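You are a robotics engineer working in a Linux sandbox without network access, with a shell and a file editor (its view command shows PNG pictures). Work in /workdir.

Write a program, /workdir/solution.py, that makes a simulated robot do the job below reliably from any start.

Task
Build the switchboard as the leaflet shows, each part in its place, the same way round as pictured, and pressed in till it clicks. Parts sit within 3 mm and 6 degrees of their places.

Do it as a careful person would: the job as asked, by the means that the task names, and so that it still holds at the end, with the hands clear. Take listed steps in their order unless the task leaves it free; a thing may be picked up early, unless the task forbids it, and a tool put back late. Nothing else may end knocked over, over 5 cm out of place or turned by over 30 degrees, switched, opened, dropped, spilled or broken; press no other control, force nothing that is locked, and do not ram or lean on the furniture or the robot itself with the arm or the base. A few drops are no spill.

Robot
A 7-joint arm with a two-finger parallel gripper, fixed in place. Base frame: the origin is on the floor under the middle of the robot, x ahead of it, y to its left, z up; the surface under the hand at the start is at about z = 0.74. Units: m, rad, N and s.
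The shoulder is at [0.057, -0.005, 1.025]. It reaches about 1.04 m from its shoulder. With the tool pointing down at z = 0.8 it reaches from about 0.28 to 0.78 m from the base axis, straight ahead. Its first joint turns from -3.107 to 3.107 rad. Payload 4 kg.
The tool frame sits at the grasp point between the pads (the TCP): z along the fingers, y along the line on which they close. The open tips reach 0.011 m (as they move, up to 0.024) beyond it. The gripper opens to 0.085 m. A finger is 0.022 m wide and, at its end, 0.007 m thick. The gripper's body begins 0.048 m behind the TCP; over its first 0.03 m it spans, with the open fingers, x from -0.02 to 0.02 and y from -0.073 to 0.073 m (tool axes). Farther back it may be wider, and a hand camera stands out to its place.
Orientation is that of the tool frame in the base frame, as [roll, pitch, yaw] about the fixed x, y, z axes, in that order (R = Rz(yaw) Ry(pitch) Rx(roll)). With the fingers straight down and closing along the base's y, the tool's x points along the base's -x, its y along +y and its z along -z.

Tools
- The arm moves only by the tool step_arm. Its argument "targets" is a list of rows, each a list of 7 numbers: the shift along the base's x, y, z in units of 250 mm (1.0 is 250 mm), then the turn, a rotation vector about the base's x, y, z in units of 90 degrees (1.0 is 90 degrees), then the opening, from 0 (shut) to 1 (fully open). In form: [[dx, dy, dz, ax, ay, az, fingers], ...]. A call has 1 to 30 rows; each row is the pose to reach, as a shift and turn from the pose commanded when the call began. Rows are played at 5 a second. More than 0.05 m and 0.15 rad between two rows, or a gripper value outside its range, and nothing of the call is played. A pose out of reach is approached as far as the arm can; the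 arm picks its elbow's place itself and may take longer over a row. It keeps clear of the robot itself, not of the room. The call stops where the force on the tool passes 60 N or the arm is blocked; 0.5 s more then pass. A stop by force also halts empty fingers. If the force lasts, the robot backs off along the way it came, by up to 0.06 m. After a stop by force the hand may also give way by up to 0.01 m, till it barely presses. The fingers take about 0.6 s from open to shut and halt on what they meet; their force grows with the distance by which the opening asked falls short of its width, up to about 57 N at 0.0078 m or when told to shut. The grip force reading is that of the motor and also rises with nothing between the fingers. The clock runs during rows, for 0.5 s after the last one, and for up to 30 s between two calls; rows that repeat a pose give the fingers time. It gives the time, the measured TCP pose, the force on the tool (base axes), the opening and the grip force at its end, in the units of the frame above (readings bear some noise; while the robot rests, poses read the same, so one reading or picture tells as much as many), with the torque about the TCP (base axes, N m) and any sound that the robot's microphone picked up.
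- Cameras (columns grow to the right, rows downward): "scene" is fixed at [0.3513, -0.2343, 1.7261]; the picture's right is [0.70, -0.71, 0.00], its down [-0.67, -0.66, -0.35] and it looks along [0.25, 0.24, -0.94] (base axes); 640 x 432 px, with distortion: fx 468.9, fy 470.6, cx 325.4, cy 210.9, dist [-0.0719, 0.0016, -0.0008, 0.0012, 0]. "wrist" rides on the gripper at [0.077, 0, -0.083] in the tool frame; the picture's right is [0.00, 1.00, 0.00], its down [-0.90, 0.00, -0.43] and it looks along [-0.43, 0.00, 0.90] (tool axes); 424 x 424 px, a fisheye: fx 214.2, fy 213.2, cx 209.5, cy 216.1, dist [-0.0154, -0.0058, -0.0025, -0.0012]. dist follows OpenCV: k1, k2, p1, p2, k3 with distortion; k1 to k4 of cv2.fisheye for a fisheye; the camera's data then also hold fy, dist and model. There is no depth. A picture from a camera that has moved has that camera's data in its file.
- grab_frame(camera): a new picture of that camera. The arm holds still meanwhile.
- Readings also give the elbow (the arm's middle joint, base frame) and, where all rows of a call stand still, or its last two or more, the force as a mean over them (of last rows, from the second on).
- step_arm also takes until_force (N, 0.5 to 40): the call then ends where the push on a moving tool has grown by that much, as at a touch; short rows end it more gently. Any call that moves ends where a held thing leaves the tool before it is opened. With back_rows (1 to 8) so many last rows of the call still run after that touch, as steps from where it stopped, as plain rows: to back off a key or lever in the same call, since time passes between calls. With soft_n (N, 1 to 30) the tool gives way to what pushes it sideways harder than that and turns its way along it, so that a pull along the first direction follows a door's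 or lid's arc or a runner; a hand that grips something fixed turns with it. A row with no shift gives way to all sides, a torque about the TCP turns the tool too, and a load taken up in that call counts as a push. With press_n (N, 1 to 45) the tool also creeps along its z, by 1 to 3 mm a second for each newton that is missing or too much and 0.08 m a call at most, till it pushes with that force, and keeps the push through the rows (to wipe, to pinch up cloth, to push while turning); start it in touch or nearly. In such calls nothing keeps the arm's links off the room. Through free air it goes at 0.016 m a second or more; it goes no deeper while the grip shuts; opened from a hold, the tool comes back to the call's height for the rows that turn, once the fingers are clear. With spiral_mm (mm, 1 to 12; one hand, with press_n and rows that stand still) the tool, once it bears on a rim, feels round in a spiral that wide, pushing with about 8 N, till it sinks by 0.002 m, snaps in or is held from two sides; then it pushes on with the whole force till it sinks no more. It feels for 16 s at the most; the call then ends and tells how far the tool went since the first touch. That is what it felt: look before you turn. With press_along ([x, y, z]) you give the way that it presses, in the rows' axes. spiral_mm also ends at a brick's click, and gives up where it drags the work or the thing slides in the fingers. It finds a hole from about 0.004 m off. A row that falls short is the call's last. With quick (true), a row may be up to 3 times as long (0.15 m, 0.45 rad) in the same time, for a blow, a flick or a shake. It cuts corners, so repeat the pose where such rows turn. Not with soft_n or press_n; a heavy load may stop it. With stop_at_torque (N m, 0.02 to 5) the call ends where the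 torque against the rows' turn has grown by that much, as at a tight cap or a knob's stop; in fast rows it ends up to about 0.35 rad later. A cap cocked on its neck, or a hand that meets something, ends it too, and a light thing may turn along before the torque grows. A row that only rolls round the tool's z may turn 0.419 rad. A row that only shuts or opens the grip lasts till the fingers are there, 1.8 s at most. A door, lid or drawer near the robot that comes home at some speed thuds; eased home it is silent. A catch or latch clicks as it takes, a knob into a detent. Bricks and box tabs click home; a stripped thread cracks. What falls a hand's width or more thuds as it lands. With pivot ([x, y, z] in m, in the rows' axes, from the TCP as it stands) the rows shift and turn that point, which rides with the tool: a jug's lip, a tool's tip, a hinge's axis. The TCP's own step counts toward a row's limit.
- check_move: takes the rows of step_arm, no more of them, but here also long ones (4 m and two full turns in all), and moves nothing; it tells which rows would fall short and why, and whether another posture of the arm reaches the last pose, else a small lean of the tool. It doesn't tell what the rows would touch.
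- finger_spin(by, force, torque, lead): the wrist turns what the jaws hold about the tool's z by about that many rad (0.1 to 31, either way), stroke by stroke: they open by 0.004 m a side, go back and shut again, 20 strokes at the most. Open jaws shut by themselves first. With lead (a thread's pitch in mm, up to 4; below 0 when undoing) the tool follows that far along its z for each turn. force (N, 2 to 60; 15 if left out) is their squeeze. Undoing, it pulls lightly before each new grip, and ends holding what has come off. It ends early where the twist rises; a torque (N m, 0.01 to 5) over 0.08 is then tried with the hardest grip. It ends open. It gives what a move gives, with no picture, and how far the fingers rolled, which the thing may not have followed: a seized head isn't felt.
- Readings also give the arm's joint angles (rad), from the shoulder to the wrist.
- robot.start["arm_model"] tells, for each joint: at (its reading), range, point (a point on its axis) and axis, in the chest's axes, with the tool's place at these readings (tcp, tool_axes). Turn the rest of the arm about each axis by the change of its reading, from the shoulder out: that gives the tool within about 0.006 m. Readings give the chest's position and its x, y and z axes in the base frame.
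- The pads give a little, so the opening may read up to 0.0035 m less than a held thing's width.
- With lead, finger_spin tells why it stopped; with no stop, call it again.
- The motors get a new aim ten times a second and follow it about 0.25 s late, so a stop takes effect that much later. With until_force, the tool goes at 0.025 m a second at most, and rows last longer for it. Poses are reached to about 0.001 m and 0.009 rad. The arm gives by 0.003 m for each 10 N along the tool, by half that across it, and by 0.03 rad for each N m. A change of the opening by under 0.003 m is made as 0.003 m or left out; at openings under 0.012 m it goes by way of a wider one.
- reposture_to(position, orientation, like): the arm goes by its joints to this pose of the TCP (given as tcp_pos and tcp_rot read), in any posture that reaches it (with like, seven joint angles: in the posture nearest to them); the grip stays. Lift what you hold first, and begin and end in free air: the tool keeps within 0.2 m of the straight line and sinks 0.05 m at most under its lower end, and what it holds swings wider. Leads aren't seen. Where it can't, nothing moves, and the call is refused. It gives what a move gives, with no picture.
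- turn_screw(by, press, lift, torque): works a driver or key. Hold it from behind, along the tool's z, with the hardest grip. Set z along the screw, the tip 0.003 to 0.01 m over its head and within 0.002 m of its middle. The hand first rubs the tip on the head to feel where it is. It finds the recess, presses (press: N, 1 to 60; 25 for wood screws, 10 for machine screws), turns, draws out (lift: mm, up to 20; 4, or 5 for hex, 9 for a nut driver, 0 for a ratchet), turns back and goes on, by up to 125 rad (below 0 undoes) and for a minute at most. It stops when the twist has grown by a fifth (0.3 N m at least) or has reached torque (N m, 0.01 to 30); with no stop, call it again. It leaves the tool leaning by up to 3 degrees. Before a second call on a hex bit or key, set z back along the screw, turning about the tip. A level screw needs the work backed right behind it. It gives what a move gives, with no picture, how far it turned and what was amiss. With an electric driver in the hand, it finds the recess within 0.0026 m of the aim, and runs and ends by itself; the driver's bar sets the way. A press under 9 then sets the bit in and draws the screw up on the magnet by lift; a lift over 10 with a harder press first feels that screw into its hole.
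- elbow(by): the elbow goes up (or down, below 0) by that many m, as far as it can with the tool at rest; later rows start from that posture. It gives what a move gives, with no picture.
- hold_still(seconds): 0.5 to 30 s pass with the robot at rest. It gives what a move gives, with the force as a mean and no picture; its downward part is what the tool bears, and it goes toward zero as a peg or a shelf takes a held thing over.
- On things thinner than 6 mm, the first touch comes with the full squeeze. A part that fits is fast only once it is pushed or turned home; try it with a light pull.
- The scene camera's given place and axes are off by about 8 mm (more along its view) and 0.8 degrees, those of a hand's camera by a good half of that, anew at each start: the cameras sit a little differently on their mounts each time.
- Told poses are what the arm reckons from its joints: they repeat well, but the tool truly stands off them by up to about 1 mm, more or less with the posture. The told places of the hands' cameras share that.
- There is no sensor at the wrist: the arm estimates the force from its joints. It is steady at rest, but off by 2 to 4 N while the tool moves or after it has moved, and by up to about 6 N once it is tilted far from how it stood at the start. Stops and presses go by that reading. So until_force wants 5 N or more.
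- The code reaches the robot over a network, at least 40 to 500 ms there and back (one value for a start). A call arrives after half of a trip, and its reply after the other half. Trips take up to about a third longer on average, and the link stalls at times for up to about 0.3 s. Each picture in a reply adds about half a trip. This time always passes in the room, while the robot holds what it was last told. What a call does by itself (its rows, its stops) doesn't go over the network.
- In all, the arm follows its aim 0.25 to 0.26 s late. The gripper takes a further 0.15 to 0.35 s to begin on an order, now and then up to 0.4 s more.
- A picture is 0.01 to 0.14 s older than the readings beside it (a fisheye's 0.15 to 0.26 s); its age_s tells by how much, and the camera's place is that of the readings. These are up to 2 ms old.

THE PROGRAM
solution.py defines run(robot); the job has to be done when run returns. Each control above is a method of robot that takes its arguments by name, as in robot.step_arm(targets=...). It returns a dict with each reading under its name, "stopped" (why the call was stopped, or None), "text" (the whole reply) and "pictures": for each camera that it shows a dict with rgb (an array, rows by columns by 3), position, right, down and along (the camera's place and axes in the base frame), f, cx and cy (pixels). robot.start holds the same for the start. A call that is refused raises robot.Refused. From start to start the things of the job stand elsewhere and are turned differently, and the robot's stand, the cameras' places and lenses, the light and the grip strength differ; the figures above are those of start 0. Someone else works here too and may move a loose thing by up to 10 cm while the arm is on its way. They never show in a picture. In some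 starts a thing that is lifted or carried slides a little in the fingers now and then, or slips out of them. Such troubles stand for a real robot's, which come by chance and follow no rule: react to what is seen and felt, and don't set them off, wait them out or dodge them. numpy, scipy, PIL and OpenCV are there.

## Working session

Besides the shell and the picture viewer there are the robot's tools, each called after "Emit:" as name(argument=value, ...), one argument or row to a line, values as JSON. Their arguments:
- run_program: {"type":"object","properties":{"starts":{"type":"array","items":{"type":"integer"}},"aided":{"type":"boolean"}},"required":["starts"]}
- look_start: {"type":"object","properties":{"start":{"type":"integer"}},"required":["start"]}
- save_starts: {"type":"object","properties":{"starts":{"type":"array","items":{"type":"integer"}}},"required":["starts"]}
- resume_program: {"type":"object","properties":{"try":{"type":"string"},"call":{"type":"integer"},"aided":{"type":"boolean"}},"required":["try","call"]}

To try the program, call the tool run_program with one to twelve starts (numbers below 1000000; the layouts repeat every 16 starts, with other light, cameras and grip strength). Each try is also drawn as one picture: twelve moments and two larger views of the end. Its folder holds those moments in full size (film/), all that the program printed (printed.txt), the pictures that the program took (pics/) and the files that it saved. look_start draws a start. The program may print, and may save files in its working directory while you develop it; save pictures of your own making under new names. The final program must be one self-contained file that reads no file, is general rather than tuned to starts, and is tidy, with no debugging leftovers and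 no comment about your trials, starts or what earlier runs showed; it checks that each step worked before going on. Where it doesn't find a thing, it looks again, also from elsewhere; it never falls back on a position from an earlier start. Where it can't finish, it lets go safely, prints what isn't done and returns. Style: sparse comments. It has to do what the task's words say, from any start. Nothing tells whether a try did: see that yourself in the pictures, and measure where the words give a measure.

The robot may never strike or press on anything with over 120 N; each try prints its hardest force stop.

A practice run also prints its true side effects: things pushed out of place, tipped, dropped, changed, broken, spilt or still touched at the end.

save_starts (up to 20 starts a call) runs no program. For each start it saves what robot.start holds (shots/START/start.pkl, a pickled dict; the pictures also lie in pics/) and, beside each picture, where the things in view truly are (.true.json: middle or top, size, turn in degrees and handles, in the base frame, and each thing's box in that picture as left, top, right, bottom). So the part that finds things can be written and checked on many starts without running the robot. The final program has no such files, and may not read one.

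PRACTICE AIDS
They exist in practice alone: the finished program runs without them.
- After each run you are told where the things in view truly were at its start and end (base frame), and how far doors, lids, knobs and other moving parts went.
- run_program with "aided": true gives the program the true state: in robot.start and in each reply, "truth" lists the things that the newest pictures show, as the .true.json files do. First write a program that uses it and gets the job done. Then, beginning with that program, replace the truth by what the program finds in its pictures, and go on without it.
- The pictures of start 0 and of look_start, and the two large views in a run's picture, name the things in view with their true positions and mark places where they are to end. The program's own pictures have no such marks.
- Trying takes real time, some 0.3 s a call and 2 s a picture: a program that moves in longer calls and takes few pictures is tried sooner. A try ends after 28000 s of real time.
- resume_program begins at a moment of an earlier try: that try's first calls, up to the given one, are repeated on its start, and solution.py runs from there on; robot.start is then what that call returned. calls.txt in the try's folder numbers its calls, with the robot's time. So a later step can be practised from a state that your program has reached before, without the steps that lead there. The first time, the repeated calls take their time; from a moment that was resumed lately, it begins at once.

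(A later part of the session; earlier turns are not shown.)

Emit:
run_program(
  starts=[37,38,40,44,46,47,25,27],
  aided=true,
)

```text
start 37: the program ran to its end; ended at 1769 s after 910 calls; force stops 0; side effects: none; picture: runs/025_start37/film.png
truly, at the start (base frame, m): module frame middle [0.47, -0.011, 0.753], turned 179.0 degrees; light switch module middle [0.718, 0.291, 0.751], turned 119.0 degrees; light switch module middle [0.716, 0.21, 0.751], turned -38.0 degrees; light switch module middle [0.708, -0.006, 0.757], turned -98.0 degrees; light switch module middle [0.818, -0.284, 0.751], turned 170.0 degrees; fan dimmer module middle [0.71, -0.155, 0.761], turned 48.0 degrees; pilot lamp module middle [0.73, 0.138, 0.751], turned -62.0 degrees; fuse module middle [0.797, -0.192, 0.751], turned -39.0 degrees; bell push module middle [0.741, -0.065, 0.757], turned -92.0 degrees; light switch module middle [0.743, -0.272, 0.757], turned -100.0 degrees; socket module middle [0.71, 0.062, 0.756], turned -95.0 degrees; dimmer knob middle [0.711, -0.325, 0.747], turned 175.0 degrees; cover plate middle [0.55, -0.247, 0.752], turned 173.0 degrees
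truly, at the end (base frame, m): module frame middle [0.575, 0.2, 0.781], turned -90.0 degrees; light switch module middle [0.611, 0.212, 0.783], turned -90.0 degrees; light switch module middle [0.611, 0.234, 0.783], turned -90.0 degrees; light switch module middle [0.611, 0.257, 0.783], turned -90.0 degrees; light switch module middle [0.539, 0.189, 0.783], turned -90.0 degrees; fan dimmer module middle [0.611, 0.155, 0.787], turned 90.0 degrees; pilot lamp module middle [0.539, 0.256, 0.782], turned -90.0 degrees; fuse module middle [0.539, 0.234, 0.782], turned -90.0 degrees; bell push module middle [0.539, 0.211, 0.783], turned -90.0 degrees; light switch module middle [0.611, 0.189, 0.783], turned -90.0 degrees; socket module middle [0.539, 0.155, 0.781], turned -90.0 degrees; dimmer knob middle [0.611, 0.155, 0.806], turned 124.0 degrees; cover plate middle [0.575, 0.2, 0.789], turned -90.0 degrees; plate rest middle [0.547, -0.031, 0.745], turned -101.0 degrees; plate rest middle [0.572, -0.22, 0.745], turned -90.0 degrees; inlet elbow middle [0.517, 0.382, 0.77], turned -90.0 degrees
trying again: something is in the way to the frame
frame: clicked in
switch: clicked in
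switch: clicked in
switch: clicked in
switch: clicked in
trying again: the dimmer did not click
trying again: the dimmer did not click
the dimmer is fully down, but no click was heard
dimmer: clicked in
bell push: clicked in
fuse: clicked in
lamp: clicked in
socket: clicked in
switch: clicked in
trying again: the cover does not go in
trying again: the cover does not go in
cover: clicked in
trying again: the knob is no longer there
knob: clicked in
robot 1769s real 1792s cpu 147s pics 194 rss 269

start 38: the program ran to its end; ended at 1755 s after 801 calls; force stops 0; side effects: none; picture: runs/025_start38/film.png
truly, at the start (base frame, m): module frame middle [0.556, -0.123, 0.754], turned -91.0 degrees; light switch module middle [0.734, 0.071, 0.751], turned 68.0 degrees; light switch module middle [0.731, -0.071, 0.751], turned -5.0 degrees; light switch module middle [0.673, -0.119, 0.751], turned 98.0 degrees; light switch module middle [0.685, -0.341, 0.751], turned -99.0 degrees; fan dimmer module middle [0.71, -0.245, 0.761], turned 87.0 degrees; pilot lamp module middle [0.724, 0.137, 0.751], turned -88.0 degrees; fuse module middle [0.742, 0.204, 0.751], turned -87.0 degrees; bell push module middle [0.671, -0.048, 0.751], turned 118.0 degrees; light switch module middle [0.885, -0.308, 0.751], turned 136.0 degrees; socket module middle [0.715, 0.015, 0.756], turned -90.0 degrees; dimmer knob middle [0.878, -0.374, 0.747], turned 135.0 degrees; cover plate middle [0.541, -0.335, 0.754], turned -87.0 degrees; inlet elbow middle [0.517, 0.282, 0.77], turned -90.0 degrees; filter housing middle [0.51, 0.359, 0.79], turned 90.0 degrees; filter housing middle [0.597, 0.359, 0.79], turned 90.0 degrees
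truly, at the end (base frame, m): module frame middle [0.575, 0.1, 0.781], turned -90.0 degrees; light switch module middle [0.539, 0.089, 0.783], turned -90.0 degrees; light switch module middle [0.611, 0.134, 0.783], turned -90.0 degrees; light switch module middle [0.611, 0.156, 0.783], turned -90.0 degrees; light switch module middle [0.611, 0.111, 0.783], turned -90.0 degrees; fan dimmer module middle [0.611, 0.055, 0.786], turned -90.0 degrees; pilot lamp module middle [0.539, 0.156, 0.782], turned -90.0 degrees; fuse module middle [0.539, 0.134, 0.782], turned -90.0 degrees; bell push module middle [0.539, 0.111, 0.783], turned -90.0 degrees; light switch module middle [0.611, 0.089, 0.783], turned -90.0 degrees; socket module middle [0.539, 0.055, 0.781], turned -90.0 degrees; dimmer knob middle [0.611, 0.055, 0.805], turned 83.0 degrees; cover plate middle [0.575, 0.1, 0.789], turned 90.0 degrees; plate rest middle [0.556, -0.123, 0.745], turned -91.0 degrees; inlet elbow middle [0.517, 0.282, 0.77], turned -90.0 degrees; filter spout middle [0.623, 0.273, 0.828], turned -90.0 degrees
frame: clicked in
trying again: no way there
could not put it down there: no way there
could not put it down there: no way there
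could not put it down there: no way there
could not put it down there: no way there
could not put it down there: no way there
could not put it down there: no way there
could not put it down there: no way there
could not put it down there: no way there
switch: clicked in
switch: clicked in
trying again: the part left the fingers
trying again: the part left the fingers
switch: clicked in
switch: clicked in
dimmer: clicked in
trying again: the part left the fingers
bell push: clicked in
fuse: clicked in
lamp: clicked in
socket: clicked in
switch: clicked in
cover: clicked in
knob: clicked in
robot 1755s real 1734s cpu 166s pics 161 rss 266

start 40: the program ran to its end; ended at 972 s after 494 calls; force stops 0; side effects: none; picture: runs/025_start40/film.png
truly, at the start (base frame, m): module frame middle [0.51, 0.015, 0.752], turned -164.0 degrees; light switch module middle [0.727, 0.337, 0.751], turned -122.0 degrees; light switch module middle [0.736, 0.171, 0.757], turned -70.0 degrees; light switch module middle [0.745, -0.122, 0.751], turned 37.0 degrees; light switch module middle [0.871, -0.216, 0.751], turned -73.0 degrees; fan dimmer module middle [0.675, -0.141, 0.761], turned -154.0 degrees; pilot lamp module middle [0.715, 0.238, 0.757], turned -59.0 degrees; fuse module middle [0.736, 0.036, 0.757], turned -87.0 degrees; bell push module middle [0.713, -0.045, 0.757], turned -93.0 degrees; light switch module middle [0.788, -0.302, 0.751], turned 94.0 degrees; socket module middle [0.727, 0.109, 0.756], turned -72.0 degrees; dimmer knob middle [0.701, -0.311, 0.747], turned 6.0 degrees; cover plate middle [0.52, -0.214, 0.754], turned -85.0 degrees; plate rest middle [0.52, -0.214, 0.745], turned -85.0 degrees
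truly, at the end (base frame, m): light switch module middle [0.611, 0.234, 0.783], turned -90.0 degrees; light switch module middle [0.611, 0.256, 0.783], turned -89.0 degrees; light switch module middle [0.539, 0.189, 0.783], turned -90.0 degrees; light switch module middle [0.611, 0.211, 0.783], turned -90.0 degrees; fan dimmer module middle [0.611, 0.155, 0.786], turned 90.0 degrees; pilot lamp module middle [0.539, 0.257, 0.782], turned -90.0 degrees; fuse module middle [0.539, 0.234, 0.782], turned 90.0 degrees; bell push module middle [0.539, 0.212, 0.783], turned -90.0 degrees; light switch module middle [0.611, 0.189, 0.783], turned -90.0 degrees; socket module middle [0.539, 0.155, 0.781], turned -90.0 degrees; dimmer knob middle [0.611, 0.155, 0.805], turned -75.0 degrees; cover plate middle [0.575, 0.2, 0.789], turned 90.0 degrees; plate rest middle [0.572, -0.01, 0.745], turned -90.0 degrees; plate rest middle [0.52, -0.214, 0.745], turned -85.0 degrees; inlet elbow middle [0.517, 0.382, 0.77], turned -90.0 degrees
frame: clicked in
switch: clicked in
switch: clicked in
switch: clicked in
switch: clicked in
dimmer: clicked in
bell push: clicked in
fuse: clicked in
lamp: clicked in
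socket: clicked in
switch: clicked in
cover: clicked in
knob: clicked in
robot 972s real 1001s cpu 61s pics 74 rss 267

start 44: the program ran to its end; ended at 1018 s after 550 calls; force stops 0; side effects: none; picture: runs/025_start44/film.png
truly, at the start (base frame, m): module frame middle [0.549, -0.083, 0.752], turned 86.0 degrees; light switch module middle [0.743, 0.057, 0.751], turned 162.0 degrees; light switch module middle [0.792, 0.224, 0.751], turned -44.0 degrees; light switch module middle [0.749, -0.121, 0.751], turned 69.0 degrees; light switch module middle [0.798, -0.3, 0.751], turned -173.0 degrees; fan dimmer module middle [0.688, -0.24, 0.761], turned 26.0 degrees; pilot lamp module middle [0.733, 0.127, 0.751], turned 61.0 degrees; fuse module middle [0.729, -0.058, 0.757], turned -101.0 degrees; bell push module middle [0.685, -0.152, 0.751], turned 128.0 degrees; light switch module middle [0.708, -0.314, 0.751], turned -15.0 degrees; socket module middle [0.677, 0.035, 0.756], turned -82.0 degrees; dimmer knob middle [0.683, -0.378, 0.747], turned 3.0 degrees; cover plate middle [0.475, -0.325, 0.752], turned -1.0 degrees; inlet elbow middle [0.517, 0.282, 0.77], turned -90.0 degrees; filter housing middle [0.51, 0.359, 0.79], turned 90.0 degrees; fitting stand middle [0.585, 0.273, 0.752], turned -90.0 degrees
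truly, at the end (base frame, m): light switch module middle [0.611, 0.156, 0.783], turned -90.0 degrees; light switch module middle [0.611, 0.089, 0.783], turned -90.0 degrees; light switch module middle [0.611, 0.134, 0.783], turned -91.0 degrees; light switch module middle [0.539, 0.089, 0.783], turned -90.0 degrees; fan dimmer module middle [0.611, 0.055, 0.786], turned -90.0 degrees; pilot lamp module middle [0.539, 0.156, 0.782], turned -90.0 degrees; fuse module middle [0.539, 0.134, 0.782], turned -90.0 degrees; bell push module middle [0.539, 0.111, 0.783], turned -90.0 degrees; light switch module middle [0.611, 0.111, 0.783], turned -90.0 degrees; socket module middle [0.539, 0.055, 0.781], turned -90.0 degrees; dimmer knob middle [0.611, 0.055, 0.805], turned -51.0 degrees; cover plate middle [0.575, 0.1, 0.789], turned -90.0 degrees; plate rest middle [0.572, -0.11, 0.745], turned -90.0 degrees; inlet elbow middle [0.517, 0.282, 0.77], turned -90.0 degrees; filter spout middle [0.623, 0.273, 0.828], turned -90.0 degrees; fitting stand middle [0.585, 0.273, 0.752], turned -90.0 degrees
frame: clicked in
switch: clicked in
switch: clicked in
switch: clicked in
switch: clicked in
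dimmer: clicked in
bell push: clicked in
fuse: clicked in
lamp: clicked in
socket: clicked in
switch: clicked in
cover: clicked in
knob: clicked in
robot 1018s real 1031s cpu 73s pics 84 rss 266

start 46: the program ran to its end; ended at 1545 s after 781 calls; force stops 2, the hardest at 60 N; side effects: none; picture: runs/025_start46/film.png
truly, at the start (base frame, m): module frame middle [0.464, 0.047, 0.75], turned -171.0 degrees; light switch module middle [0.775, 0.441, 0.751], turned -45.0 degrees; light switch module middle [0.737, 0.27, 0.751], turned 111.0 degrees; light switch module middle [0.753, 0.048, 0.751], turned 54.0 degrees; light switch module middle [0.847, -0.215, 0.751], turned 121.0 degrees; fan dimmer module middle [0.702, -0.132, 0.761], turned -57.0 degrees; pilot lamp module middle [0.704, 0.334, 0.751], turned 168.0 degrees; fuse module middle [0.74, 0.109, 0.751], turned 124.0 degrees; bell push module middle [0.696, -0.027, 0.751], turned -168.0 degrees; light switch module middle [0.677, 0.084, 0.751], turned -90.0 degrees; socket module middle [0.743, 0.183, 0.756], turned -86.0 degrees; dimmer knob middle [0.735, -0.209, 0.747], turned -9.0 degrees; cover plate middle [0.497, -0.178, 0.754], turned 71.0 degrees; plate rest middle [0.572, 0.04, 0.745], turned -90.0 degrees; inlet elbow middle [0.517, 0.432, 0.77], turned -90.0 degrees; plate rest middle [0.548, -0.168, 0.745], turned -92.0 degrees
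truly, at the end (base frame, m): light switch module middle [0.539, 0.239, 0.783], turned -90.0 degrees; light switch module middle [0.611, 0.262, 0.783], turned -90.0 degrees; light switch module middle [0.611, 0.284, 0.783], turned -90.0 degrees; light switch module middle [0.611, 0.239, 0.783], turned -90.0 degrees; fan dimmer module middle [0.611, 0.205, 0.787], turned -90.0 degrees; pilot lamp module middle [0.539, 0.306, 0.782], turned 90.0 degrees; fuse module middle [0.539, 0.284, 0.782], turned -90.0 degrees; bell push module middle [0.539, 0.261, 0.783], turned -90.0 degrees; light switch module middle [0.611, 0.307, 0.783], turned -90.0 degrees; socket module middle [0.539, 0.205, 0.781], turned -90.0 degrees; dimmer knob middle [0.611, 0.205, 0.806], turned -54.0 degrees; cover plate middle [0.575, 0.25, 0.789], turned 90.0 degrees; plate rest middle [0.572, 0.04, 0.745], turned -90.0 degrees; plate rest middle [0.548, -0.168, 0.745], turned -92.0 degrees
frame: clicked in
switch: clicked in
switch: clicked in
switch: clicked in
switch: clicked in
trying again: the dimmer did not click
dimmer: clicked in
a catch let go: pressing the frame again
a catch let go: pressing the dimmer again
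a catch let go: pressing the switch again
a catch let go: pressing the switch again
a catch let go: pressing the switch again
a catch let go: pressing the switch again
a catch let go: pressing the frame again
a catch let go: pressing the frame again
a catch may still be open
bell push: clicked in
fuse: clicked in
lamp: clicked in
socket: clicked in
trying again: no way there
could not put it down there: no way there
switch: clicked in
cover: clicked in
knob: clicked in
robot 1545s real 1650s cpu 107s pics 118 rss 266

start 47: the program ran to its end; ended at 1654 s after 824 calls; force stops 0; side effects: none; picture: runs/025_start47/film.png
truly, at the start (base frame, m): module frame middle [0.397, -0.015, 0.754], turned 84.0 degrees; light switch module middle [0.849, 0.307, 0.751], turned -102.0 degrees; light switch module middle [0.69, 0.301, 0.751], turned -106.0 degrees; light switch module middle [0.73, 0.053, 0.751], turned 12.0 degrees; light switch module middle [0.689, -0.279, 0.751], turned 139.0 degrees; fan dimmer module middle [0.687, -0.16, 0.761], turned -82.0 degrees; pilot lamp module middle [0.707, 0.229, 0.751], turned 71.0 degrees; fuse module middle [0.665, 0.085, 0.757], turned -76.0 degrees; bell push module middle [0.721, -0.034, 0.757], turned -90.0 degrees; light switch module middle [0.786, -0.23, 0.751], turned 108.0 degrees; socket module middle [0.639, 0.012, 0.756], turned -89.0 degrees; dimmer knob middle [0.851, -0.276, 0.747], turned 31.0 degrees; cover plate middle [0.477, -0.269, 0.75], turned 4.0 degrees; plate rest middle [0.446, -0.004, 0.745], turned -89.0 degrees; inlet elbow middle [0.517, 0.382, 0.77], turned -90.0 degrees
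truly, at the end (base frame, m): light switch module middle [0.611, 0.189, 0.783], turned -90.0 degrees; light switch module middle [0.539, 0.189, 0.783], turned -90.0 degrees; light switch module middle [0.611, 0.257, 0.783], turned -90.0 degrees; light switch module middle [0.611, 0.234, 0.783], turned -90.0 degrees; fan dimmer module middle [0.611, 0.155, 0.786], turned 90.0 degrees; pilot lamp module middle [0.539, 0.256, 0.782], turned 90.0 degrees; fuse module middle [0.539, 0.234, 0.782], turned -90.0 degrees; bell push module middle [0.539, 0.211, 0.783], turned -90.0 degrees; light switch module middle [0.611, 0.212, 0.783], turned -90.0 degrees; socket module middle [0.539, 0.155, 0.781], turned -90.0 degrees; dimmer knob middle [0.611, 0.155, 0.805], turned 135.0 degrees; cover plate middle [0.575, 0.2, 0.789], turned -90.0 degrees; plate rest middle [0.446, -0.004, 0.745], turned -89.0 degrees; plate rest middle [0.572, -0.22, 0.745], turned -90.0 degrees; inlet elbow middle [0.517, 0.382, 0.77], turned -90.0 degrees
frame: clicked in
trying again: the part left the fingers
trying again: the switch did not click
switch: clicked in
trying again: the part left the fingers
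switch: clicked in
switch: clicked in
switch: clicked in
trying again: the dimmer did not click
the dimmer is fully down, but no click was heard
dimmer: clicked in
bell push: clicked in
trying again: the part left the fingers
fuse: clicked in
lamp: clicked in
socket: clicked in
switch: clicked in
cover: clicked in
knob: clicked in
robot 1654s real 1693s cpu 147s pics 168 rss 303

start 25: the program ran to its end; ended at 1310 s after 690 calls; force stops 0; side effects: none; picture: runs/025_start25/film.png
truly, at the start (base frame, m): module frame middle [0.554, 0.005, 0.754], turned -91.0 degrees; light switch module middle [0.76, 0.019, 0.751], turned -173.0 degrees; light switch module middle [0.712, 0.294, 0.751], turned 149.0 degrees; light switch module middle [0.715, 0.076, 0.751], turned -89.0 degrees; light switch module middle [0.735, -0.223, 0.757], turned -53.0 degrees; fan dimmer module middle [0.74, -0.119, 0.761], turned -69.0 degrees; pilot lamp module middle [0.698, 0.216, 0.751], turned -84.0 degrees; fuse module middle [0.719, 0.129, 0.751], turned 90.0 degrees; bell push module middle [0.759, -0.307, 0.751], turned 167.0 degrees; light switch module middle [0.68, -0.005, 0.751], turned 177.0 degrees; socket module middle [0.8, 0.376, 0.756], turned -148.0 degrees; dimmer knob middle [0.633, -0.292, 0.747], turned 23.0 degrees; cover plate middle [0.428, -0.216, 0.753], turned 179.0 degrees; plate rest middle [0.509, -0.224, 0.745], turned -104.0 degrees; plate rest middle [0.554, 0.005, 0.745], turned -91.0 degrees
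truly, at the end (base frame, m): light switch module middle [0.611, 0.212, 0.783], turned -90.0 degrees; light switch module middle [0.539, 0.189, 0.783], turned -90.0 degrees; light switch module middle [0.611, 0.234, 0.783], turned -90.0 degrees; light switch module middle [0.611, 0.189, 0.783], turned -90.0 degrees; fan dimmer module middle [0.611, 0.155, 0.786], turned 90.0 degrees; pilot lamp module middle [0.539, 0.256, 0.782], turned 90.0 degrees; fuse module middle [0.539, 0.234, 0.782], turned -90.0 degrees; bell push module middle [0.539, 0.211, 0.783], turned -90.0 degrees; light switch module middle [0.611, 0.257, 0.783], turned -90.0 degrees; socket module middle [0.539, 0.155, 0.781], turned -90.0 degrees; dimmer knob middle [0.611, 0.155, 0.805], turned 101.0 degrees; cover plate middle [0.575, 0.2, 0.789], turned 90.0 degrees; plate rest middle [0.554, 0.005, 0.745], turned -91.0 degrees; plate rest middle [0.509, -0.224, 0.745], turned -104.0 degrees; inlet elbow middle [0.517, 0.382, 0.77], turned -90.0 degrees
frame: clicked in
switch: clicked in
switch: clicked in
switch: clicked in
switch: clicked in
dimmer: clicked in
bell push: clicked in
fuse: clicked in
lamp: clicked in
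socket: clicked in
switch: clicked in
cover: clicked in
trying again: the part left the fingers
trying again: the knob is out of reach
knob: clicked in
robot 1310s real 1326s cpu 97s pics 125 rss 446

start 27: the program ran to its end; ended at 1366 s after 681 calls; force stops 0; side effects: none; picture: runs/025_start27/film.png
truly, at the start (base frame, m): module frame middle [0.559, 0.002, 0.754], turned 94.0 degrees; light switch module middle [0.766, 0.337, 0.751], turned -150.0 degrees; light switch module middle [0.719, 0.21, 0.751], turned 116.0 degrees; light switch module middle [0.76, 0.006, 0.751], turned -178.0 degrees; light switch module middle [0.691, -0.084, 0.751], turned 47.0 degrees; fan dimmer module middle [0.683, -0.173, 0.761], turned -85.0 degrees; pilot lamp module middle [0.738, 0.272, 0.751], turned -99.0 degrees; fuse module middle [0.727, 0.058, 0.757], turned -80.0 degrees; bell push module middle [0.69, -0.01, 0.751], turned 111.0 degrees; light switch module middle [0.692, -0.253, 0.751], turned 35.0 degrees; socket module middle [0.714, 0.119, 0.756], turned 137.0 degrees; dimmer knob middle [0.832, -0.213, 0.747], turned -47.0 degrees; cover plate middle [0.445, -0.233, 0.749], turned 146.0 degrees; plate rest middle [0.572, -0.01, 0.745], turned -90.0 degrees; plate rest middle [0.572, -0.22, 0.745], turned -90.0 degrees
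truly, at the end (base frame, m): module frame middle [0.406, 0.25, 0.758], turned -90.0 degrees; light switch module middle [0.766, 0.337, 0.751], turned -150.0 degrees; light switch module middle [0.442, 0.261, 0.76], turned -90.0 degrees; light switch module middle [0.443, 0.239, 0.762], turned -90.0 degrees; light switch module middle [0.443, 0.306, 0.758], turned -90.0 degrees; fan dimmer module middle [0.423, 0.205, 0.762], turned 90.0 degrees; pilot lamp module middle [0.577, -0.007, 0.751], turned -99.0 degrees; fuse module middle [0.438, -0.066, 0.757], turned 55.0 degrees; bell push module middle [0.69, -0.01, 0.751], turned 111.0 degrees; light switch module middle [0.443, 0.284, 0.759], turned -90.0 degrees; socket module middle [0.425, 0.021, 0.756], turned 92.0 degrees; dimmer knob middle [0.832, -0.213, 0.747], turned -47.0 degrees; cover plate middle [0.445, -0.233, 0.749], turned 146.0 degrees; inlet elbow middle [0.517, 0.382, 0.77], turned -90.0 degrees; filter spout middle [0.623, 0.373, 0.828], turned -90.0 degrees; fitting stand middle [0.585, 0.373, 0.752], turned -90.0 degrees
frame: clicked in
switch: clicked in
switch: clicked in
switch: clicked in
switch: clicked in
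trying again: the dimmer did not click
trying again: the grip on the dimmer failed
trying again: something is in the way to the dimmer
trying again: the dimmer is out of reach
trying again: the dimmer is out of reach
trying again: the dimmer is out of reach
trying again: the dimmer is out of reach
trying again: the dimmer is out of reach
trying again: the dimmer is out of reach
trying again: the dimmer is out of reach
too many searches
robot 1365s real 1479s cpu 301s pics 204 rss 338
```

```bash
cd /workdir; for s in 37 46 47 27 38 40; do echo == $s; awk '/ press  <dimmer/{c++; if(c<=1||(c==2&&'$s'==46)){p=1}} p{print} /press !!|search|choose|fasten/{p=0}' runs/025_start$s/trace.txt | grep -v "travel\|fingers" | sed 's/ q \[.*\]//; s/-> None//; s/(0.0s)//' | cut -c1-130; done
```

```text
== 37
 585.1 press  <dimmer [611.2, 155.4, 786.2] up[-0.0, 0.0, 1.0] yaw -90 m 0.47>
 591.1  feel  [624.6,155.3,820.5 y90 l0,0] -> False tcp [625.9,155.5,822.0 y90 l-0,-0] F [-0.0, 1.0, 4.0] w 0.0 clicks 0  
 593.4  push  17   tcp [626.8,155.6,821.5 y90 l1,-1] F [0.0, -1.0, 15.0] w 0.0 clicks 0  
 595.7  push  21   tcp [627.8,155.9,821.1 y90 l2,-0] F [0.0, 0.0, 20.0] w 0.0 clicks 0  
 598.0  push  25   tcp [628.1,156.1,821.0 y90 l3,-0] F [-2.0, -1.0, 26.0] w 0.0 clicks 0  
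 600.3  push  29   tcp [628.3,156.0,821.0 y90 l3,-0] F [-1.0, -1.0, 29.0] w 0.0 clicks 0  
 602.6  push  33   tcp [628.2,156.0,821.0 y90 l3,-0] F [-1.0, -1.0, 33.0] w 0.0 clicks 0  
 604.9  push  37   tcp [628.2,155.9,820.9 y90 l3,-0] F [-0.0, 0.0, 36.0] w 0.0 clicks 0  
 607.2  push  41   tcp [628.3,156.0,820.9 y90 l3,-0] F [-1.0, -1.0, 42.0] w 0.0 clicks 0  
 609.5  push  45   tcp [628.2,156.0,820.9 y90 l3,-0] F [-2.0, -1.0, 46.0] w 0.0 clicks 0  
 613.8 put_down 
 613.8 search 
== 46
 563.2 press  <dimmer [610.7, 204.7, 785.6] up[0.0, -0.0, 1.0] yaw -90 m 0.56>
 569.2  feel  [624.2,204.7,819.9 y90 l0,0] -> False tcp [625.3,204.8,821.4 y90 l-0,-0] F [2.0, 1.0, 4.0] w 0.0 clicks 0  
 571.5  push  17   tcp [626.2,204.9,820.6 y90 l0,-1] F [-1.0, -0.0, 17.0] w 0.0 clicks 0  
 573.8  push  21   tcp [627.3,205.1,820.0 y90 l2,0] F [-2.0, -0.0, 20.0] w 0.0 clicks 0  
 576.1  push  25   tcp [627.8,205.1,819.9 y90 l3,0] F [-2.0, -0.0, 26.0] w 0.0 clicks 0  
 578.5  push  29   tcp [628.1,205.3,819.8 y90 l3,0] F [-0.0, -0.0, 30.0] w 0.0 clicks 0  
 580.8  push  33   tcp [628.1,205.2,819.8 y90 l3,-0] F [-1.0, -0.0, 34.0] w 0.0 clicks 0  
 583.1  push  37   tcp [628.2,205.3,819.7 y90 l3,-0] F [-1.0, -1.0, 37.0] w 0.0 clicks 0  
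 585.4  push  41   tcp [628.1,205.2,819.7 y90 l3,-0] F [-0.0, -0.0, 40.0] w 0.0 clicks 0  
 587.7  push  45   tcp [628.3,205.3,819.7 y90 l4,0] F [-2.0, -2.0, 46.0] w 0.0 clicks 0  
 592.0 put_down 
 592.0 search 
 644.8 press  <dimmer [610.7, 204.7, 785.6] up[0.0, -0.0, 1.0] yaw -90 m 0.72>
 668.8  feel  [624.2,204.7,819.9 y-90 l0,0] -> False tcp [625.5,204.3,821.5 y-90 l-0,0] F [2.0, -1.0, 4.0] w 0.0 clicks 0  
 671.1  push  17   tcp [626.5,204.7,821.0 y-90 l-0,0] F [-1.0, -0.0, 17.0] w 0.0 clicks 0  
 673.4  push  21   tcp [626.8,204.8,820.7 y-90 l-1,-0] F [-1.0, -1.0, 21.0] w 0.0 clicks 0  
 675.7  push  25   tcp [627.8,204.8,820.3 y-90 l-2,-0] F [-1.0, -1.0, 25.0] w 0.0 clicks 0  
 678.0  push  29   tcp [627.8,204.7,820.3 y-90 l-2,0] F [-2.0, -1.0, 30.0] w 0.0 clicks 0  
 680.4  push  33   tcp [627.9,204.8,820.3 y-90 l-3,-0] F [-0.0, 1.0, 33.0] w 0.0 clicks 0  
 682.7  push  37   tcp [627.9,204.7,820.2 y-90 l-3,0] F [-0.0, 0.0, 36.0] w 0.0 clicks 0  
 685.0  push  41   tcp [628.0,204.7,820.2 y-90 l-3,0] F [-2.0, -1.0, 41.0] w 0.0 clicks 0  
 687.3  push  45   tcp [628.0,204.7,820.2 y-90 l-3,0] F [-4.0, -1.0, 46.0] w 0.0 clicks 0  
 690.3  ## heard: snap
 691.6  ## heard: pop
 691.6 fasten 
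== 47
 995.4 press  <dimmer [611.3, 155.7, 786.4] up[-0.0, 0.0, 1.0] yaw -90 m 0.54>
1001.6  feel  [624.8,155.7,820.7 y90 l0,0] -> True tcp [625.3,155.6,822.0 y90 l0,0] F [-1.0, 1.0, 3.0] w 0.0 clicks 0 stopped in r
1003.9  push  17   tcp [626.2,155.9,821.7 y90 l0,-0] F [-1.0, 2.0, 17.0] w 0.0 clicks 0  
1006.2  push  21   tcp [626.7,156.1,821.4 y90 l1,0] F [-2.0, 1.0, 20.0] w 0.0 clicks 0  
1008.5  push  25   tcp [627.1,156.2,820.8 y90 l2,0] F [-2.0, 2.0, 25.0] w 0.0 clicks 0  
1010.8  push  29   tcp [627.5,156.0,820.7 y90 l2,-0] F [-2.0, 2.0, 29.0] w 0.0 clicks 0  
1013.0  push  33   tcp [627.6,156.0,820.6 y90 l3,-0] F [-2.0, 1.0, 33.0] w 0.0 clicks 0  
1015.3  push  37   tcp [627.7,156.0,820.6 y90 l3,0] F [-3.0, 2.0, 38.0] w 0.0 clicks 0  
1017.6  push  41   tcp [627.8,156.1,820.6 y90 l3,0] F [-2.0, 2.0, 42.0] w 0.0 clicks 0  
1019.9  push  45   tcp [627.8,156.1,820.6 y90 l3,0] F [-2.0, 2.0, 45.0] w 0.0 clicks 0  
1024.2 put_down 
1024.2 search 
== 27
 570.6 press  <dimmer [610.3, 156.0, 787.1] up[-0.0, -0.0, 1.0] yaw -90 m 0.50>
 575.9  feel  [623.8,155.9,821.4 y90 l0,0] -> False tcp [624.7,156.0,822.5 y90 l-0,-0] F [1.0, -0.0, 1.0] w 0.0 clicks 0  
 578.1  push  17   tcp [626.5,156.5,821.0 y90 l0,1] F [2.0, 0.0, 17.0] w 0.0 clicks 0  
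 580.2  push  21   tcp [626.7,156.3,820.9 y90 l0,0] F [0.0, -0.0, 20.0] w 0.0 clicks 0  
 582.4  push  25   tcp [627.0,156.0,820.8 y90 l1,-0] F [2.0, -1.0, 24.0] w 0.0 clicks 0  
 584.5  push  29   tcp [626.9,156.2,820.8 y90 l1,-0] F [-0.0, -1.0, 30.0] w 0.0 clicks 0  
 586.6  push  33   tcp [627.1,156.4,820.8 y90 l2,-0] F [0.0, -1.0, 31.0] w 0.0 clicks 0  
 588.8  push  37   tcp [627.3,156.4,820.7 y90 l2,-0] F [-2.0, -1.0, 38.0] w 0.0 clicks 0  
 590.9  push  41   tcp [627.4,156.4,820.7 y90 l2,-0] F [-1.0, 0.0, 40.0] w 0.0 clicks 0  
 593.1  push  45   tcp [627.5,156.4,820.7 y90 l2,-0] F [-2.0, 1.0, 45.0] w 0.0 clicks 0  
 596.9 put_down 
 596.9 search 
== 38
 984.3 press  <dimmer [610.8, 55.1, 786.3] up[-0.0, -0.0, 1.0] yaw -90 m 0.59>
 990.3  feel  [624.3,55.1,820.6 y90 l0,0] -> False tcp [625.3,55.1,822.3 y90 l-0,0] F [1.0, 1.0, 3.0] w 0.0 clicks 0  
 992.7  push  17   tcp [627.3,55.3,821.3 y90 l0,-0] F [0.0, 1.0, 17.0] w 0.0 clicks 0  
 995.0  push  21   tcp [627.3,55.4,821.3 y90 l0,0] F [-1.0, 0.0, 22.0] w 0.0 clicks 0  
 997.4  push  25   tcp [627.3,55.4,821.2 y90 l0,-0] F [-1.0, -0.0, 24.0] w 0.0 clicks 0  
 999.8   ## heard: snap
 999.8  push  29   tcp [626.9,55.5,820.9 y90 l1,0] F [-0.0, 0.0, 29.0] w 0.0 clicks 1  
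1002.4 fasten 
== 40
 577.9 press  <dimmer [610.5, 155.8, 786.5] up[0.0, 0.0, 1.0] yaw 90 m 0.57>
 584.1  feel  [597.0,155.8,820.8 y90 l0,0] -> False tcp [596.3,156.0,822.4 y90 l-0,0] F [-2.0, -1.0, 2.0] w 0.0 clicks 0  
 586.4  push  17   tcp [595.9,156.0,821.9 y90 l-1,0] F [-2.0, 0.0, 18.0] w 0.0 clicks 0  
 588.8  push  21   tcp [595.7,156.0,821.7 y90 l-1,0] F [-0.0, -0.0, 20.0] w 0.0 clicks 0  
 591.1  push  25   tcp [594.8,156.1,821.0 y90 l-2,0] F [0.0, 0.0, 25.0] w 0.0 clicks 0  
 593.5   ## heard: snap
 593.5  push  29   tcp [595.0,156.2,820.8 y90 l-2,0] F [1.0, 1.0, 30.0] w 0.0 clicks 1  
 596.0 fasten 
```

```bash
cd /workdir; cat tr.sh; for s in 37 38 46 47 25 27; do echo == $s; grep -n "!!\|## stopped\|pop" runs/025_start$s/trace.txt | grep -v "travel !!\|lay !!" | cut -c1-140 | head -14; done
```

```text
#!/bin/bash
# usage: tr.sh run t0 t1 [grep -v pattern]
awk -v a=$2 -v b=$3 '{ if ($1 ~ /^[0-9.]+$/) t=$1+0; if (t>=a && t<=b) print }' runs/$1/trace.txt | grep -vE "${4:-travel|fingers|^  +<(box|cover|knob|lamp|fuse|socket|dimmer|bell|frame)}" | sed -E -e 's/ q \[[^]]*\]//' -e 's/-> None//' -e 's/\([0-9.]+s\)//' -e 's/stopped in row 1: the force on the tool changed by as much a/TOUCH/' -e 's/-0\.0\b/0/g' -e 's/\.0([], ])/\1/g' -e 's/up\[-?0, -?0, 1\] //g' -e 's/(refit(_held)?) <[^>]*>/\1/' -e 's/ l-?0,-?0\]/]/g' -e 's/  +/ /g' | cut -c1-230
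== 37
38:  99.0 pick !! Lost something is in the way to the frame
633:1369.1 insert !! Trouble the cover does not go in
705:1506.2 insert !! Trouble the cover does not go in
787:1666.3 pick !! Lost the knob is no longer there
== 38
242: 541.6   ## stopped stopped in row 10: the held thing left the tool; the commanded pose is now the measured one
288: 634.6   ## stopped stopped in row 9: the held thing left the tool; the commanded pose is now the measured one
459:1016.8  ## stopped stopped in row 4: the held thing left the tool; the commanded pose is now the measured one
460:1016.8 pick !! Trouble the part left the fingers
== 46
311: 691.6  ## heard: pop
455:1016.2   ## stopped stopped in row 3: the force on the tool passed its limit at 60 N (the readings are from after the stop); the command
665:1453.8   ## stopped stopped in row 8: the force on the tool passed its limit at 60 N (the readings are from after the stop); the command
== 47
66: 149.9   ## stopped stopped in row 16: the held thing left the tool; the commanded pose is now the measured one
223: 483.5   ## stopped stopped in row 4: the held thing left the tool; the commanded pose is now the measured one
225: 483.5 insert !! Trouble the part left the fingers
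542:1183.9  ## stopped stopped in row 4: the held thing left the tool; the commanded pose is now the measured one
543:1183.9 pick !! Trouble the part left the fingers
== 25
501:1062.8  ## stopped stopped in row 4: the held thing left the tool; the commanded pose is now the measured one
502:1062.8 pick !! Trouble the part left the fingers
537:1112.3 choose !! Lost the knob is out of reach
== 27
315: 669.6 pick !! Lost the grip on the dimmer failed
357: 748.1  ## heard: pop
393: 804.1 pick !! Lost something is in the way to the dimmer
461: 960.3 choose !! Lost the dimmer is out of reach
495:1009.5 choose !! Lost the dimmer is out of reach
528:1073.7 choose !! Lost the dimmer is out of reach
561:1149.6 choose !! Lost the dimmer is out of reach
594:1219.3 choose !! Lost the dimmer is out of reach
628:1298.7 choose !! Lost the dimmer is out of reach
661:1365.4 choose !! Lost the dimmer is out of reach
```

```bash
cd /workdir; ./tr.sh 025_start37 80 100 "<(box|cover|knob|lamp|fuse|socket|dimmer|bell|switch)"; echo; ./tr.sh 025_start37 1310 1345 "travel|fingers|^  +<"; echo; grep -n "no way\|NoWay" runs/025_start38/trace.txt | head -3; grep -n "NoWay" runs/025_start46/trace.txt | head -3; ./tr.sh 025_start27 647 750 "travel|^  +<(box|cover|knob|lamp|fuse|socket|bell|switch)"
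```

```text
 86.3 fingers 46 tcp [521.8,266.5,935.8 y-50 l0,-20] F [-1, -1, 2] w 46.5 clicks 0 
 93 travel [421.1,-8.5,838.5 y179 l1,6] tcp [420.9,-8.6,838.5 y179 l1,5] F [-1, 0, 4] w 46.5 clicks 0 
 93 refit -> True <frame [470.9, -11.9, 752.4] up[-0.08, 0.02, 1] yaw 179 m 0.85> pic 16 TRUE d [-0.9, 0.9, 0.6] yaw 179 tilt 5 lead 0.15 
 97.5 feel [424.3,-10.9,769 y179 l1,5] -> True tcp [423.7,-11,774.9 y179 l1,5] F [0, 0, 1] w 46.5 clicks 0 stopped in row 2: the force on the tool changed by as much a 
 99 pick !! Lost something is in the way to the frame
 99 put_down 
 99 search 

1311.8 insert [575.2,200.4,785.2 y90] <grip y w25.8 o38.8 c0.0>
1319.9 refit_held [575.4,245.9,848.1 y90] -> True <cover [574.5, 200.5, 824.1] yaw 90 m 0.83> pic 128 TRUE d [1.5, -0.5, 0.9] yaw 90 tilt 0 lead 0.00 
1319.9 aim [575.2,200.4,785.2 y90] -> [575.2,200.4,785.2 y90] [576.3,245.9,813.1 y90] hand <cover [574.5, 200.5, 824.1] yaw 90 m 0.83> tcp [575.4,245.9,848.1 y90] 
1323.8 feel [576.3,245.9,813.1 y90] -> True tcp [576.9,246.2,825.2 y90] F [0, -1, 0] w 26 clicks 0 TOUCH 
1325.9 push 18 tcp [576.8,246.3,824.9 y90] F [-2, -2, 17] w 26 clicks 0 
1330.1 refit_held [577,246.1,848.2 y90] -> True <cover [575.9, 200.7, 824.7] yaw 90 m 0.86> pic 129 TRUE d [1.1, -0.7, 0.3] yaw 90 tilt 1 lead 0.00 
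1330.1 aim [575.2,200.4,785.2 y90] -> [575.2,200.4,785.2 y90] [576.5,245.7,812.9 y90] hand <cover [575.9, 200.7, 824.7] yaw 90 m 0.86> tcp [577,246.1,848.2 y90] 
1334.1 feel [576.5,245.7,812.9 y90] -> True tcp [577.4,246,824.9 y90] F [0, 1, 1] w 26 clicks 0 TOUCH 
1336.2 push 18 tcp [577.4,246.3,824.7 y90] F [-1, 0, 16] w 26 clicks 0 
1340.3 refit_held [576.7,245.6,847.8 y90] -> True <cover [575.4, 200.3, 824.2] yaw 90 m 0.87> pic 130 TRUE d [0.6, -0.3, -0.2] yaw 90 tilt 0 lead 0.00 
1340.3 aim [575.2,200.4,785.2 y90] -> [575.2,200.4,785.2 y90] [576.5,245.7,812.9 y90] hand <cover [575.4, 200.3, 824.2] yaw 90 m 0.87> tcp [576.7,245.6,847.8 y90] 
1344.2 feel [576.5,245.7,812.9 y90] -> True tcp [577,246.1,825 y90] F [-2, -2, 0] w 26 clicks 0 TOUCH 

66: 159.5  travel !! NoWay no way there
67: 159.5 lay !! NoWay no way there
70: 159.5   travel !! NoWay no way there
585:1290.3  travel !! NoWay no way there
586:1290.3 lay !! NoWay no way there
589:1290.3   travel !! NoWay no way there
 657.9 fingers 58.3 tcp [520.3,265,936.5 y-50 l-0,-20] F [-1, 0, -4] w 58 clicks 0 
 660.8 refit -> True <dimmer [590.8, 157.3, 795.6] up[0.04, 0.01, 1] yaw -0 m 0.53> pic 67 TRUE d [0.2, -2.3, -3.6] yaw 90 tilt 3 lead 0.03 
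 664.5 feel [590,157.1,814.6 y-90 l2,1] -> False tcp [589.7,157.3,814.3 y-90 l2,1] F [1, -1, 0] w 58 clicks 0 
 664.5 refit -> True <dimmer [591, 156.6, 795] up[0.05, -0.01, 1] yaw 0 m 0.47> pic 68 TRUE d [0, -1.6, -3] yaw 90 tilt 3 lead 0.02 
 666.3 fingers 0 tcp [590.9,158,818.3 y-90 l2,1] F [-2, -1, 5] w 6.4 clicks 0 
 668.2 fingers 58.3 tcp [590.9,157.9,818.4 y-90 l3,1] F [0, -1, -3] w 58.4 clicks 0 
 669.6 pick !! Lost the grip on the dimmer failed
 669.6 put_down 
 669.6 search 
 677.3 fingers 85 tcp [658.8,-161.1,933.8 y134 l0,10] F [0, -1, -4] w 85.2 clicks 0 
 716.2 take_stock 
 <frame [574.4, 201, 782.2] yaw -90 m 0.72> TRUE d [0.6, -1, -1.2] yaw -90 tilt 0
 <dimmer [591.1, 156.2, 783.1] up[-0.04, 0.02, 1] yaw -0 m 0.55> TRUE d [0.9, -1.2, -1.1] yaw 90 tilt 2 
 716.2 choose dimmer [610.3,156,766.1 y-90] -> <dimmer [591.1, 156.2, 783.1] up[-0.04, 0.02, 1] yaw -0 m 0.55> <grip x w44.3 o58.3 c2.2> [422,204,740 y0] False 
 716.2 pick <dimmer [591.1, 156.2, 783.1] up[-0.04, 0.02, 1] yaw -0 m 0.55> <grip x w44.3 o58.3 c2.2>
 732.5 fingers 58.3 tcp [520.2,264.8,935.6 y-50 l-0,-20] F [0, 0, -2] w 58 clicks 0 
 741 refit -> True <dimmer [591.1, 155.4, 784.6] up[-0.03, 0.01, 1] yaw -0 m 0.67> pic 84 TRUE d [0.9, -0.4, -2.6] yaw 90 tilt 2 lead 0.03 
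 744.6 feel [592,155.2,811.6 y90 l2,-1] -> False tcp [592.1,155,811.2 y90 l2,-1] F [1, 0, -1] w 58 clicks 0 
 744.6 refit -> True <dimmer [591.1, 155, 784.3] up[-0.03, 0.01, 1] yaw -0 m 0.53> pic 85 TRUE d [0.9, 0, -2.3] yaw 90 tilt 2 lead 0.03 
 746.8 fingers 0 tcp [591.9,155.2,812 y90 l2,-1] F [0, 0, -2] w 44.4 clicks 0 
 748.1 ## heard: pop
 748.1 lay [422,204,740 y0] 58.3
```

```bash
cd /workdir; ./tr.sh 025_start38 140 180 "^  +<|travel !!|lay !!" | head -30; ./tr.sh 025_start46 1275 1310 "^  +<|travel !!|lay !!"; ./tr.sh 025_start47 160 260 "travel|fingers|^  +<(box|cover|knob|lamp|fuse|socket|dimmer|bell|frame)" | head -40
```

```text
 142.4 fingers 58.3 tcp [569,100.2,848.5 y90 l1,0] F [1, 1, -1] w 57.6 clicks 0 
 150.6 travel [677.1,-153.1,832.4 y-83 l-0,36] tcp [676.7,-153.4,831.5 y-83 l-0,36] F [0, 1, 0] w 57.6 clicks 0 
 150.6 refit -> True <switch [673.2, -118.3, 750.6] up[1, 0, 0.07] yaw 98 m 0.84> pic 19 TRUE d [-0.2, -0.7, 0.4] yaw 98 tilt 85 lead 0.02 
 155.2 feel [676,-138,767.1 y-82 l-0,36] -> False tcp [676.1,-138,767.9 y-82 l0,36] F [-1, 1, 0] w 57.6 clicks 0 
 155.2 refit -> True <switch [672.9, -119.3, 750.6] up[1, 0, 0.07] yaw 99 m 0.83> pic 20 TRUE d [0.1, 0.3, 0.4] yaw 98 tilt 85 lead 0.02 
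 157.9 fingers 0 tcp [676.1,-137.9,767.9 y-82 l-0,36] F [-1, 1, 3] w 44.4 clicks 0 
 159.5 lay [420,100,740 y135] 58.3
 159.5 put_down 
 159.5 lay [417.5,117.3,749.4 y99 l10,-0] 56.4
 159.5 lay [406.1,110.5,749.4 y144 l10,-0] 56.4
 159.5 lay [402.7,97.5,749.4 y-171 l10,-0] 56.4
 159.5 lay [409.5,86.1,749.4 y-126 l10,-0] 56.4
 159.5 lay [422.5,82.7,749.4 y-81 l10,-0] 56.4
 159.5 lay [433.9,89.5,749.4 y-36 l10,-0] 56.4
 159.5 lay [437.3,102.5,749.4 y9 l10,-0] 56.4
 159.5 lay [430.5,113.9,749.4 y54 l10,-0] 56.4
 177.3 feel [678.2,-152.5,770 y-82 l0,36] -> False tcp [677.9,-152.2,769.7 y-82 l0,36] F [-1, 0, 1] w 44.4 clicks 0 
 179.1 fingers 51.4 tcp [678.2,-152.6,770 y-82 l0,36] F [-1, 1, 0] w 51.2 clicks 0 
 179.1 search 
1275.4 fingers 48 tcp [532.4,203.2,860.2 y90] F [-1, -1, 0] w 47.2 clicks 0 
1282.7 travel [762.8,417.9,837.1 y-136 l-5,30] tcp [763.4,416.8,836.9 y-136 l-4,30] F [-2, 1, 2] w 47.2 clicks 0 
1282.7 refit -> True <switch [774.6, 439.9, 750.6] up[1, 0, 0.07] yaw -45 m 0.92> pic 89 TRUE d [0.4, 1.1, 0.4] yaw -45 tilt 85 lead 0.15 
1286.8 feel [767.8,430.2,770.8 y-136 l-5,30] -> False tcp [767.8,430.3,769.7 y-136 l-4,30] F [-2, 1, 2] w 47.2 clicks 0 
1286.8 refit -> True <switch [775, 439.4, 750.6] up[1, 0, 0.07] yaw -45 m 0.94> pic 90 TRUE d [0, 1.6, 0.4] yaw -45 tilt 85 lead 0.15 
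1288.8 fingers 0 tcp [768,430,770.6 y-136 l-4,30] F [-2, 0, 3] w 34 clicks 0 
1290.3 lay [432.3,239.7,749.3 y-45 l10,0] 48.0
1290.3 put_down 
1290.3 lay [432.4,239.7,749.3 y-45 l10,-0] 46.0
1290.3 lay [437.4,252.1,749.3 y0 l10,-0] 46.0
1301.1 travel [427,227.9,837 y-91 l-4,30] tcp [427,227.9,836.6 y-91 l-4,30] F [-1, 1, 0] w 34 clicks 0 
1304.6 feel [422.1,240.3,769.6 y-91 l-4,30] -> False tcp [421.8,240,771.4 y-91 l-4,30] F [-1, 0, 6] w 34 clicks 0 
1306.5 fingers 46 tcp [421.6,239.9,771.4 y-91 l-4,30] F [-1, 1, 0] w 45.6 clicks 0 
1308 search 
 202.8 take_stock 
 <switch [786.1, -230.4, 750.6] up[1, 0, 0.07] yaw 108 m 0.89> TRUE d [-0.1, 0.4, 0.4] yaw 108 tilt 85
 <switch [689.6, -278.9, 750.6] up[1, 0, 0.07] yaw 139 m 0.87> TRUE d [-0.6, -0.1, 0.4] yaw 139 tilt 85
 <switch [690.3, 300.9, 750.6] up[1, 0, 0.07] yaw -106 m 0.86> TRUE d [-0.3, 0.1, 0.4] yaw -106 tilt 85
 <switch [399.1, 243.3, 750.6] up[1, 0, 0.07] yaw 54 m 0.86> TRUE d [-0.1, -0.3, 0.4] yaw 54 tilt 85
 <switch [849.8, 307, 750.6] up[1, 0, 0.07] yaw -102 m 0.75> TRUE d [-0.8, 0, 0.4] yaw -102 tilt 85
 202.8 choose switch [611.5,257,765.4 y-90] -> <switch [399.1, 243.3, 750.6] up[1, 0, 0.07] yaw 54 m 0.86> <grip y w44.3 o58.3 c0.0> [434.3,189.7,749.3 y-45 l10,0] False 
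 202.8 pick <switch [399.1, 243.3, 750.6] up[1, 0, 0.07] yaw 54 m 0.86> <grip y w44.3 o58.3 c0.0>
 220.6 refit -> True <switch [399, 242.6, 750.6] up[1, 0, 0.07] yaw 54 m 0.83> pic 36 TRUE d [0, 0.4, 0.4] yaw 54 tilt 85 lead 0.07 
 224.6 feel [394.6,236.6,765.2 y-126 l-0,-4] -> False tcp [394.8,236.7,765 y-126 l-0,-4] F [-1, 2, 2] w 58.4 clicks 0 
 224.6 refit -> True <switch [398.3, 241.7, 750.6] up[1, 0, 0.07] yaw 54 m 0.57> pic 37 TRUE d [0.7, 1.3, 0.4] yaw 54 tilt 85 lead 0.07 
 228.5 lay [434.3,189.7,749.3 y-45 l10,0] 58.3
 236.8 feel [416.9,207.1,764.3 y135 l-0,-4] -> True tcp [416.5,207.4,765.3 y135 l-0,-4] F [0, 1, 2] w 44.5 clicks 0 stopped in row 2: the force on the tool changed by as much a 
 239.9 choose switch [611.5,257,765.4 y-90] -> <switch [422, 202, 750.6] up[1, 0, 0.07] yaw -45 m 0.57> <grip y w44.3 o58.3 c0.6> [422,202,740 y90] False 
 239.9 pick <switch [422, 202, 750.6] up[1, 0, 0.07] yaw -45 m 0.57> <grip y w44.3 o58.3 c0.6>
 249 refit -> True <switch [423.3, 201.3, 750.6] up[1, 0, 0.07] yaw -45 m 0.77> pic 38 TRUE d [-1.3, 0.7, 0.4] yaw -45 tilt 85 lead 0.07 
 252.9 feel [407.3,217,764.9 y-45 l-0,-46] -> False tcp [407,217,764.3 y-44 l-0,-46] F [-4, 2, 2] w 57.9 clicks 0 
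 252.9 refit -> True <switch [423.9, 200, 750.6] up[1, 0, 0.07] yaw -46 m 0.69> pic 39 TRUE d [-1.9, 2, 0.4] yaw -45 tilt 85 lead 0.07 
 257 lay [422,202,740 y90] 58.3
```

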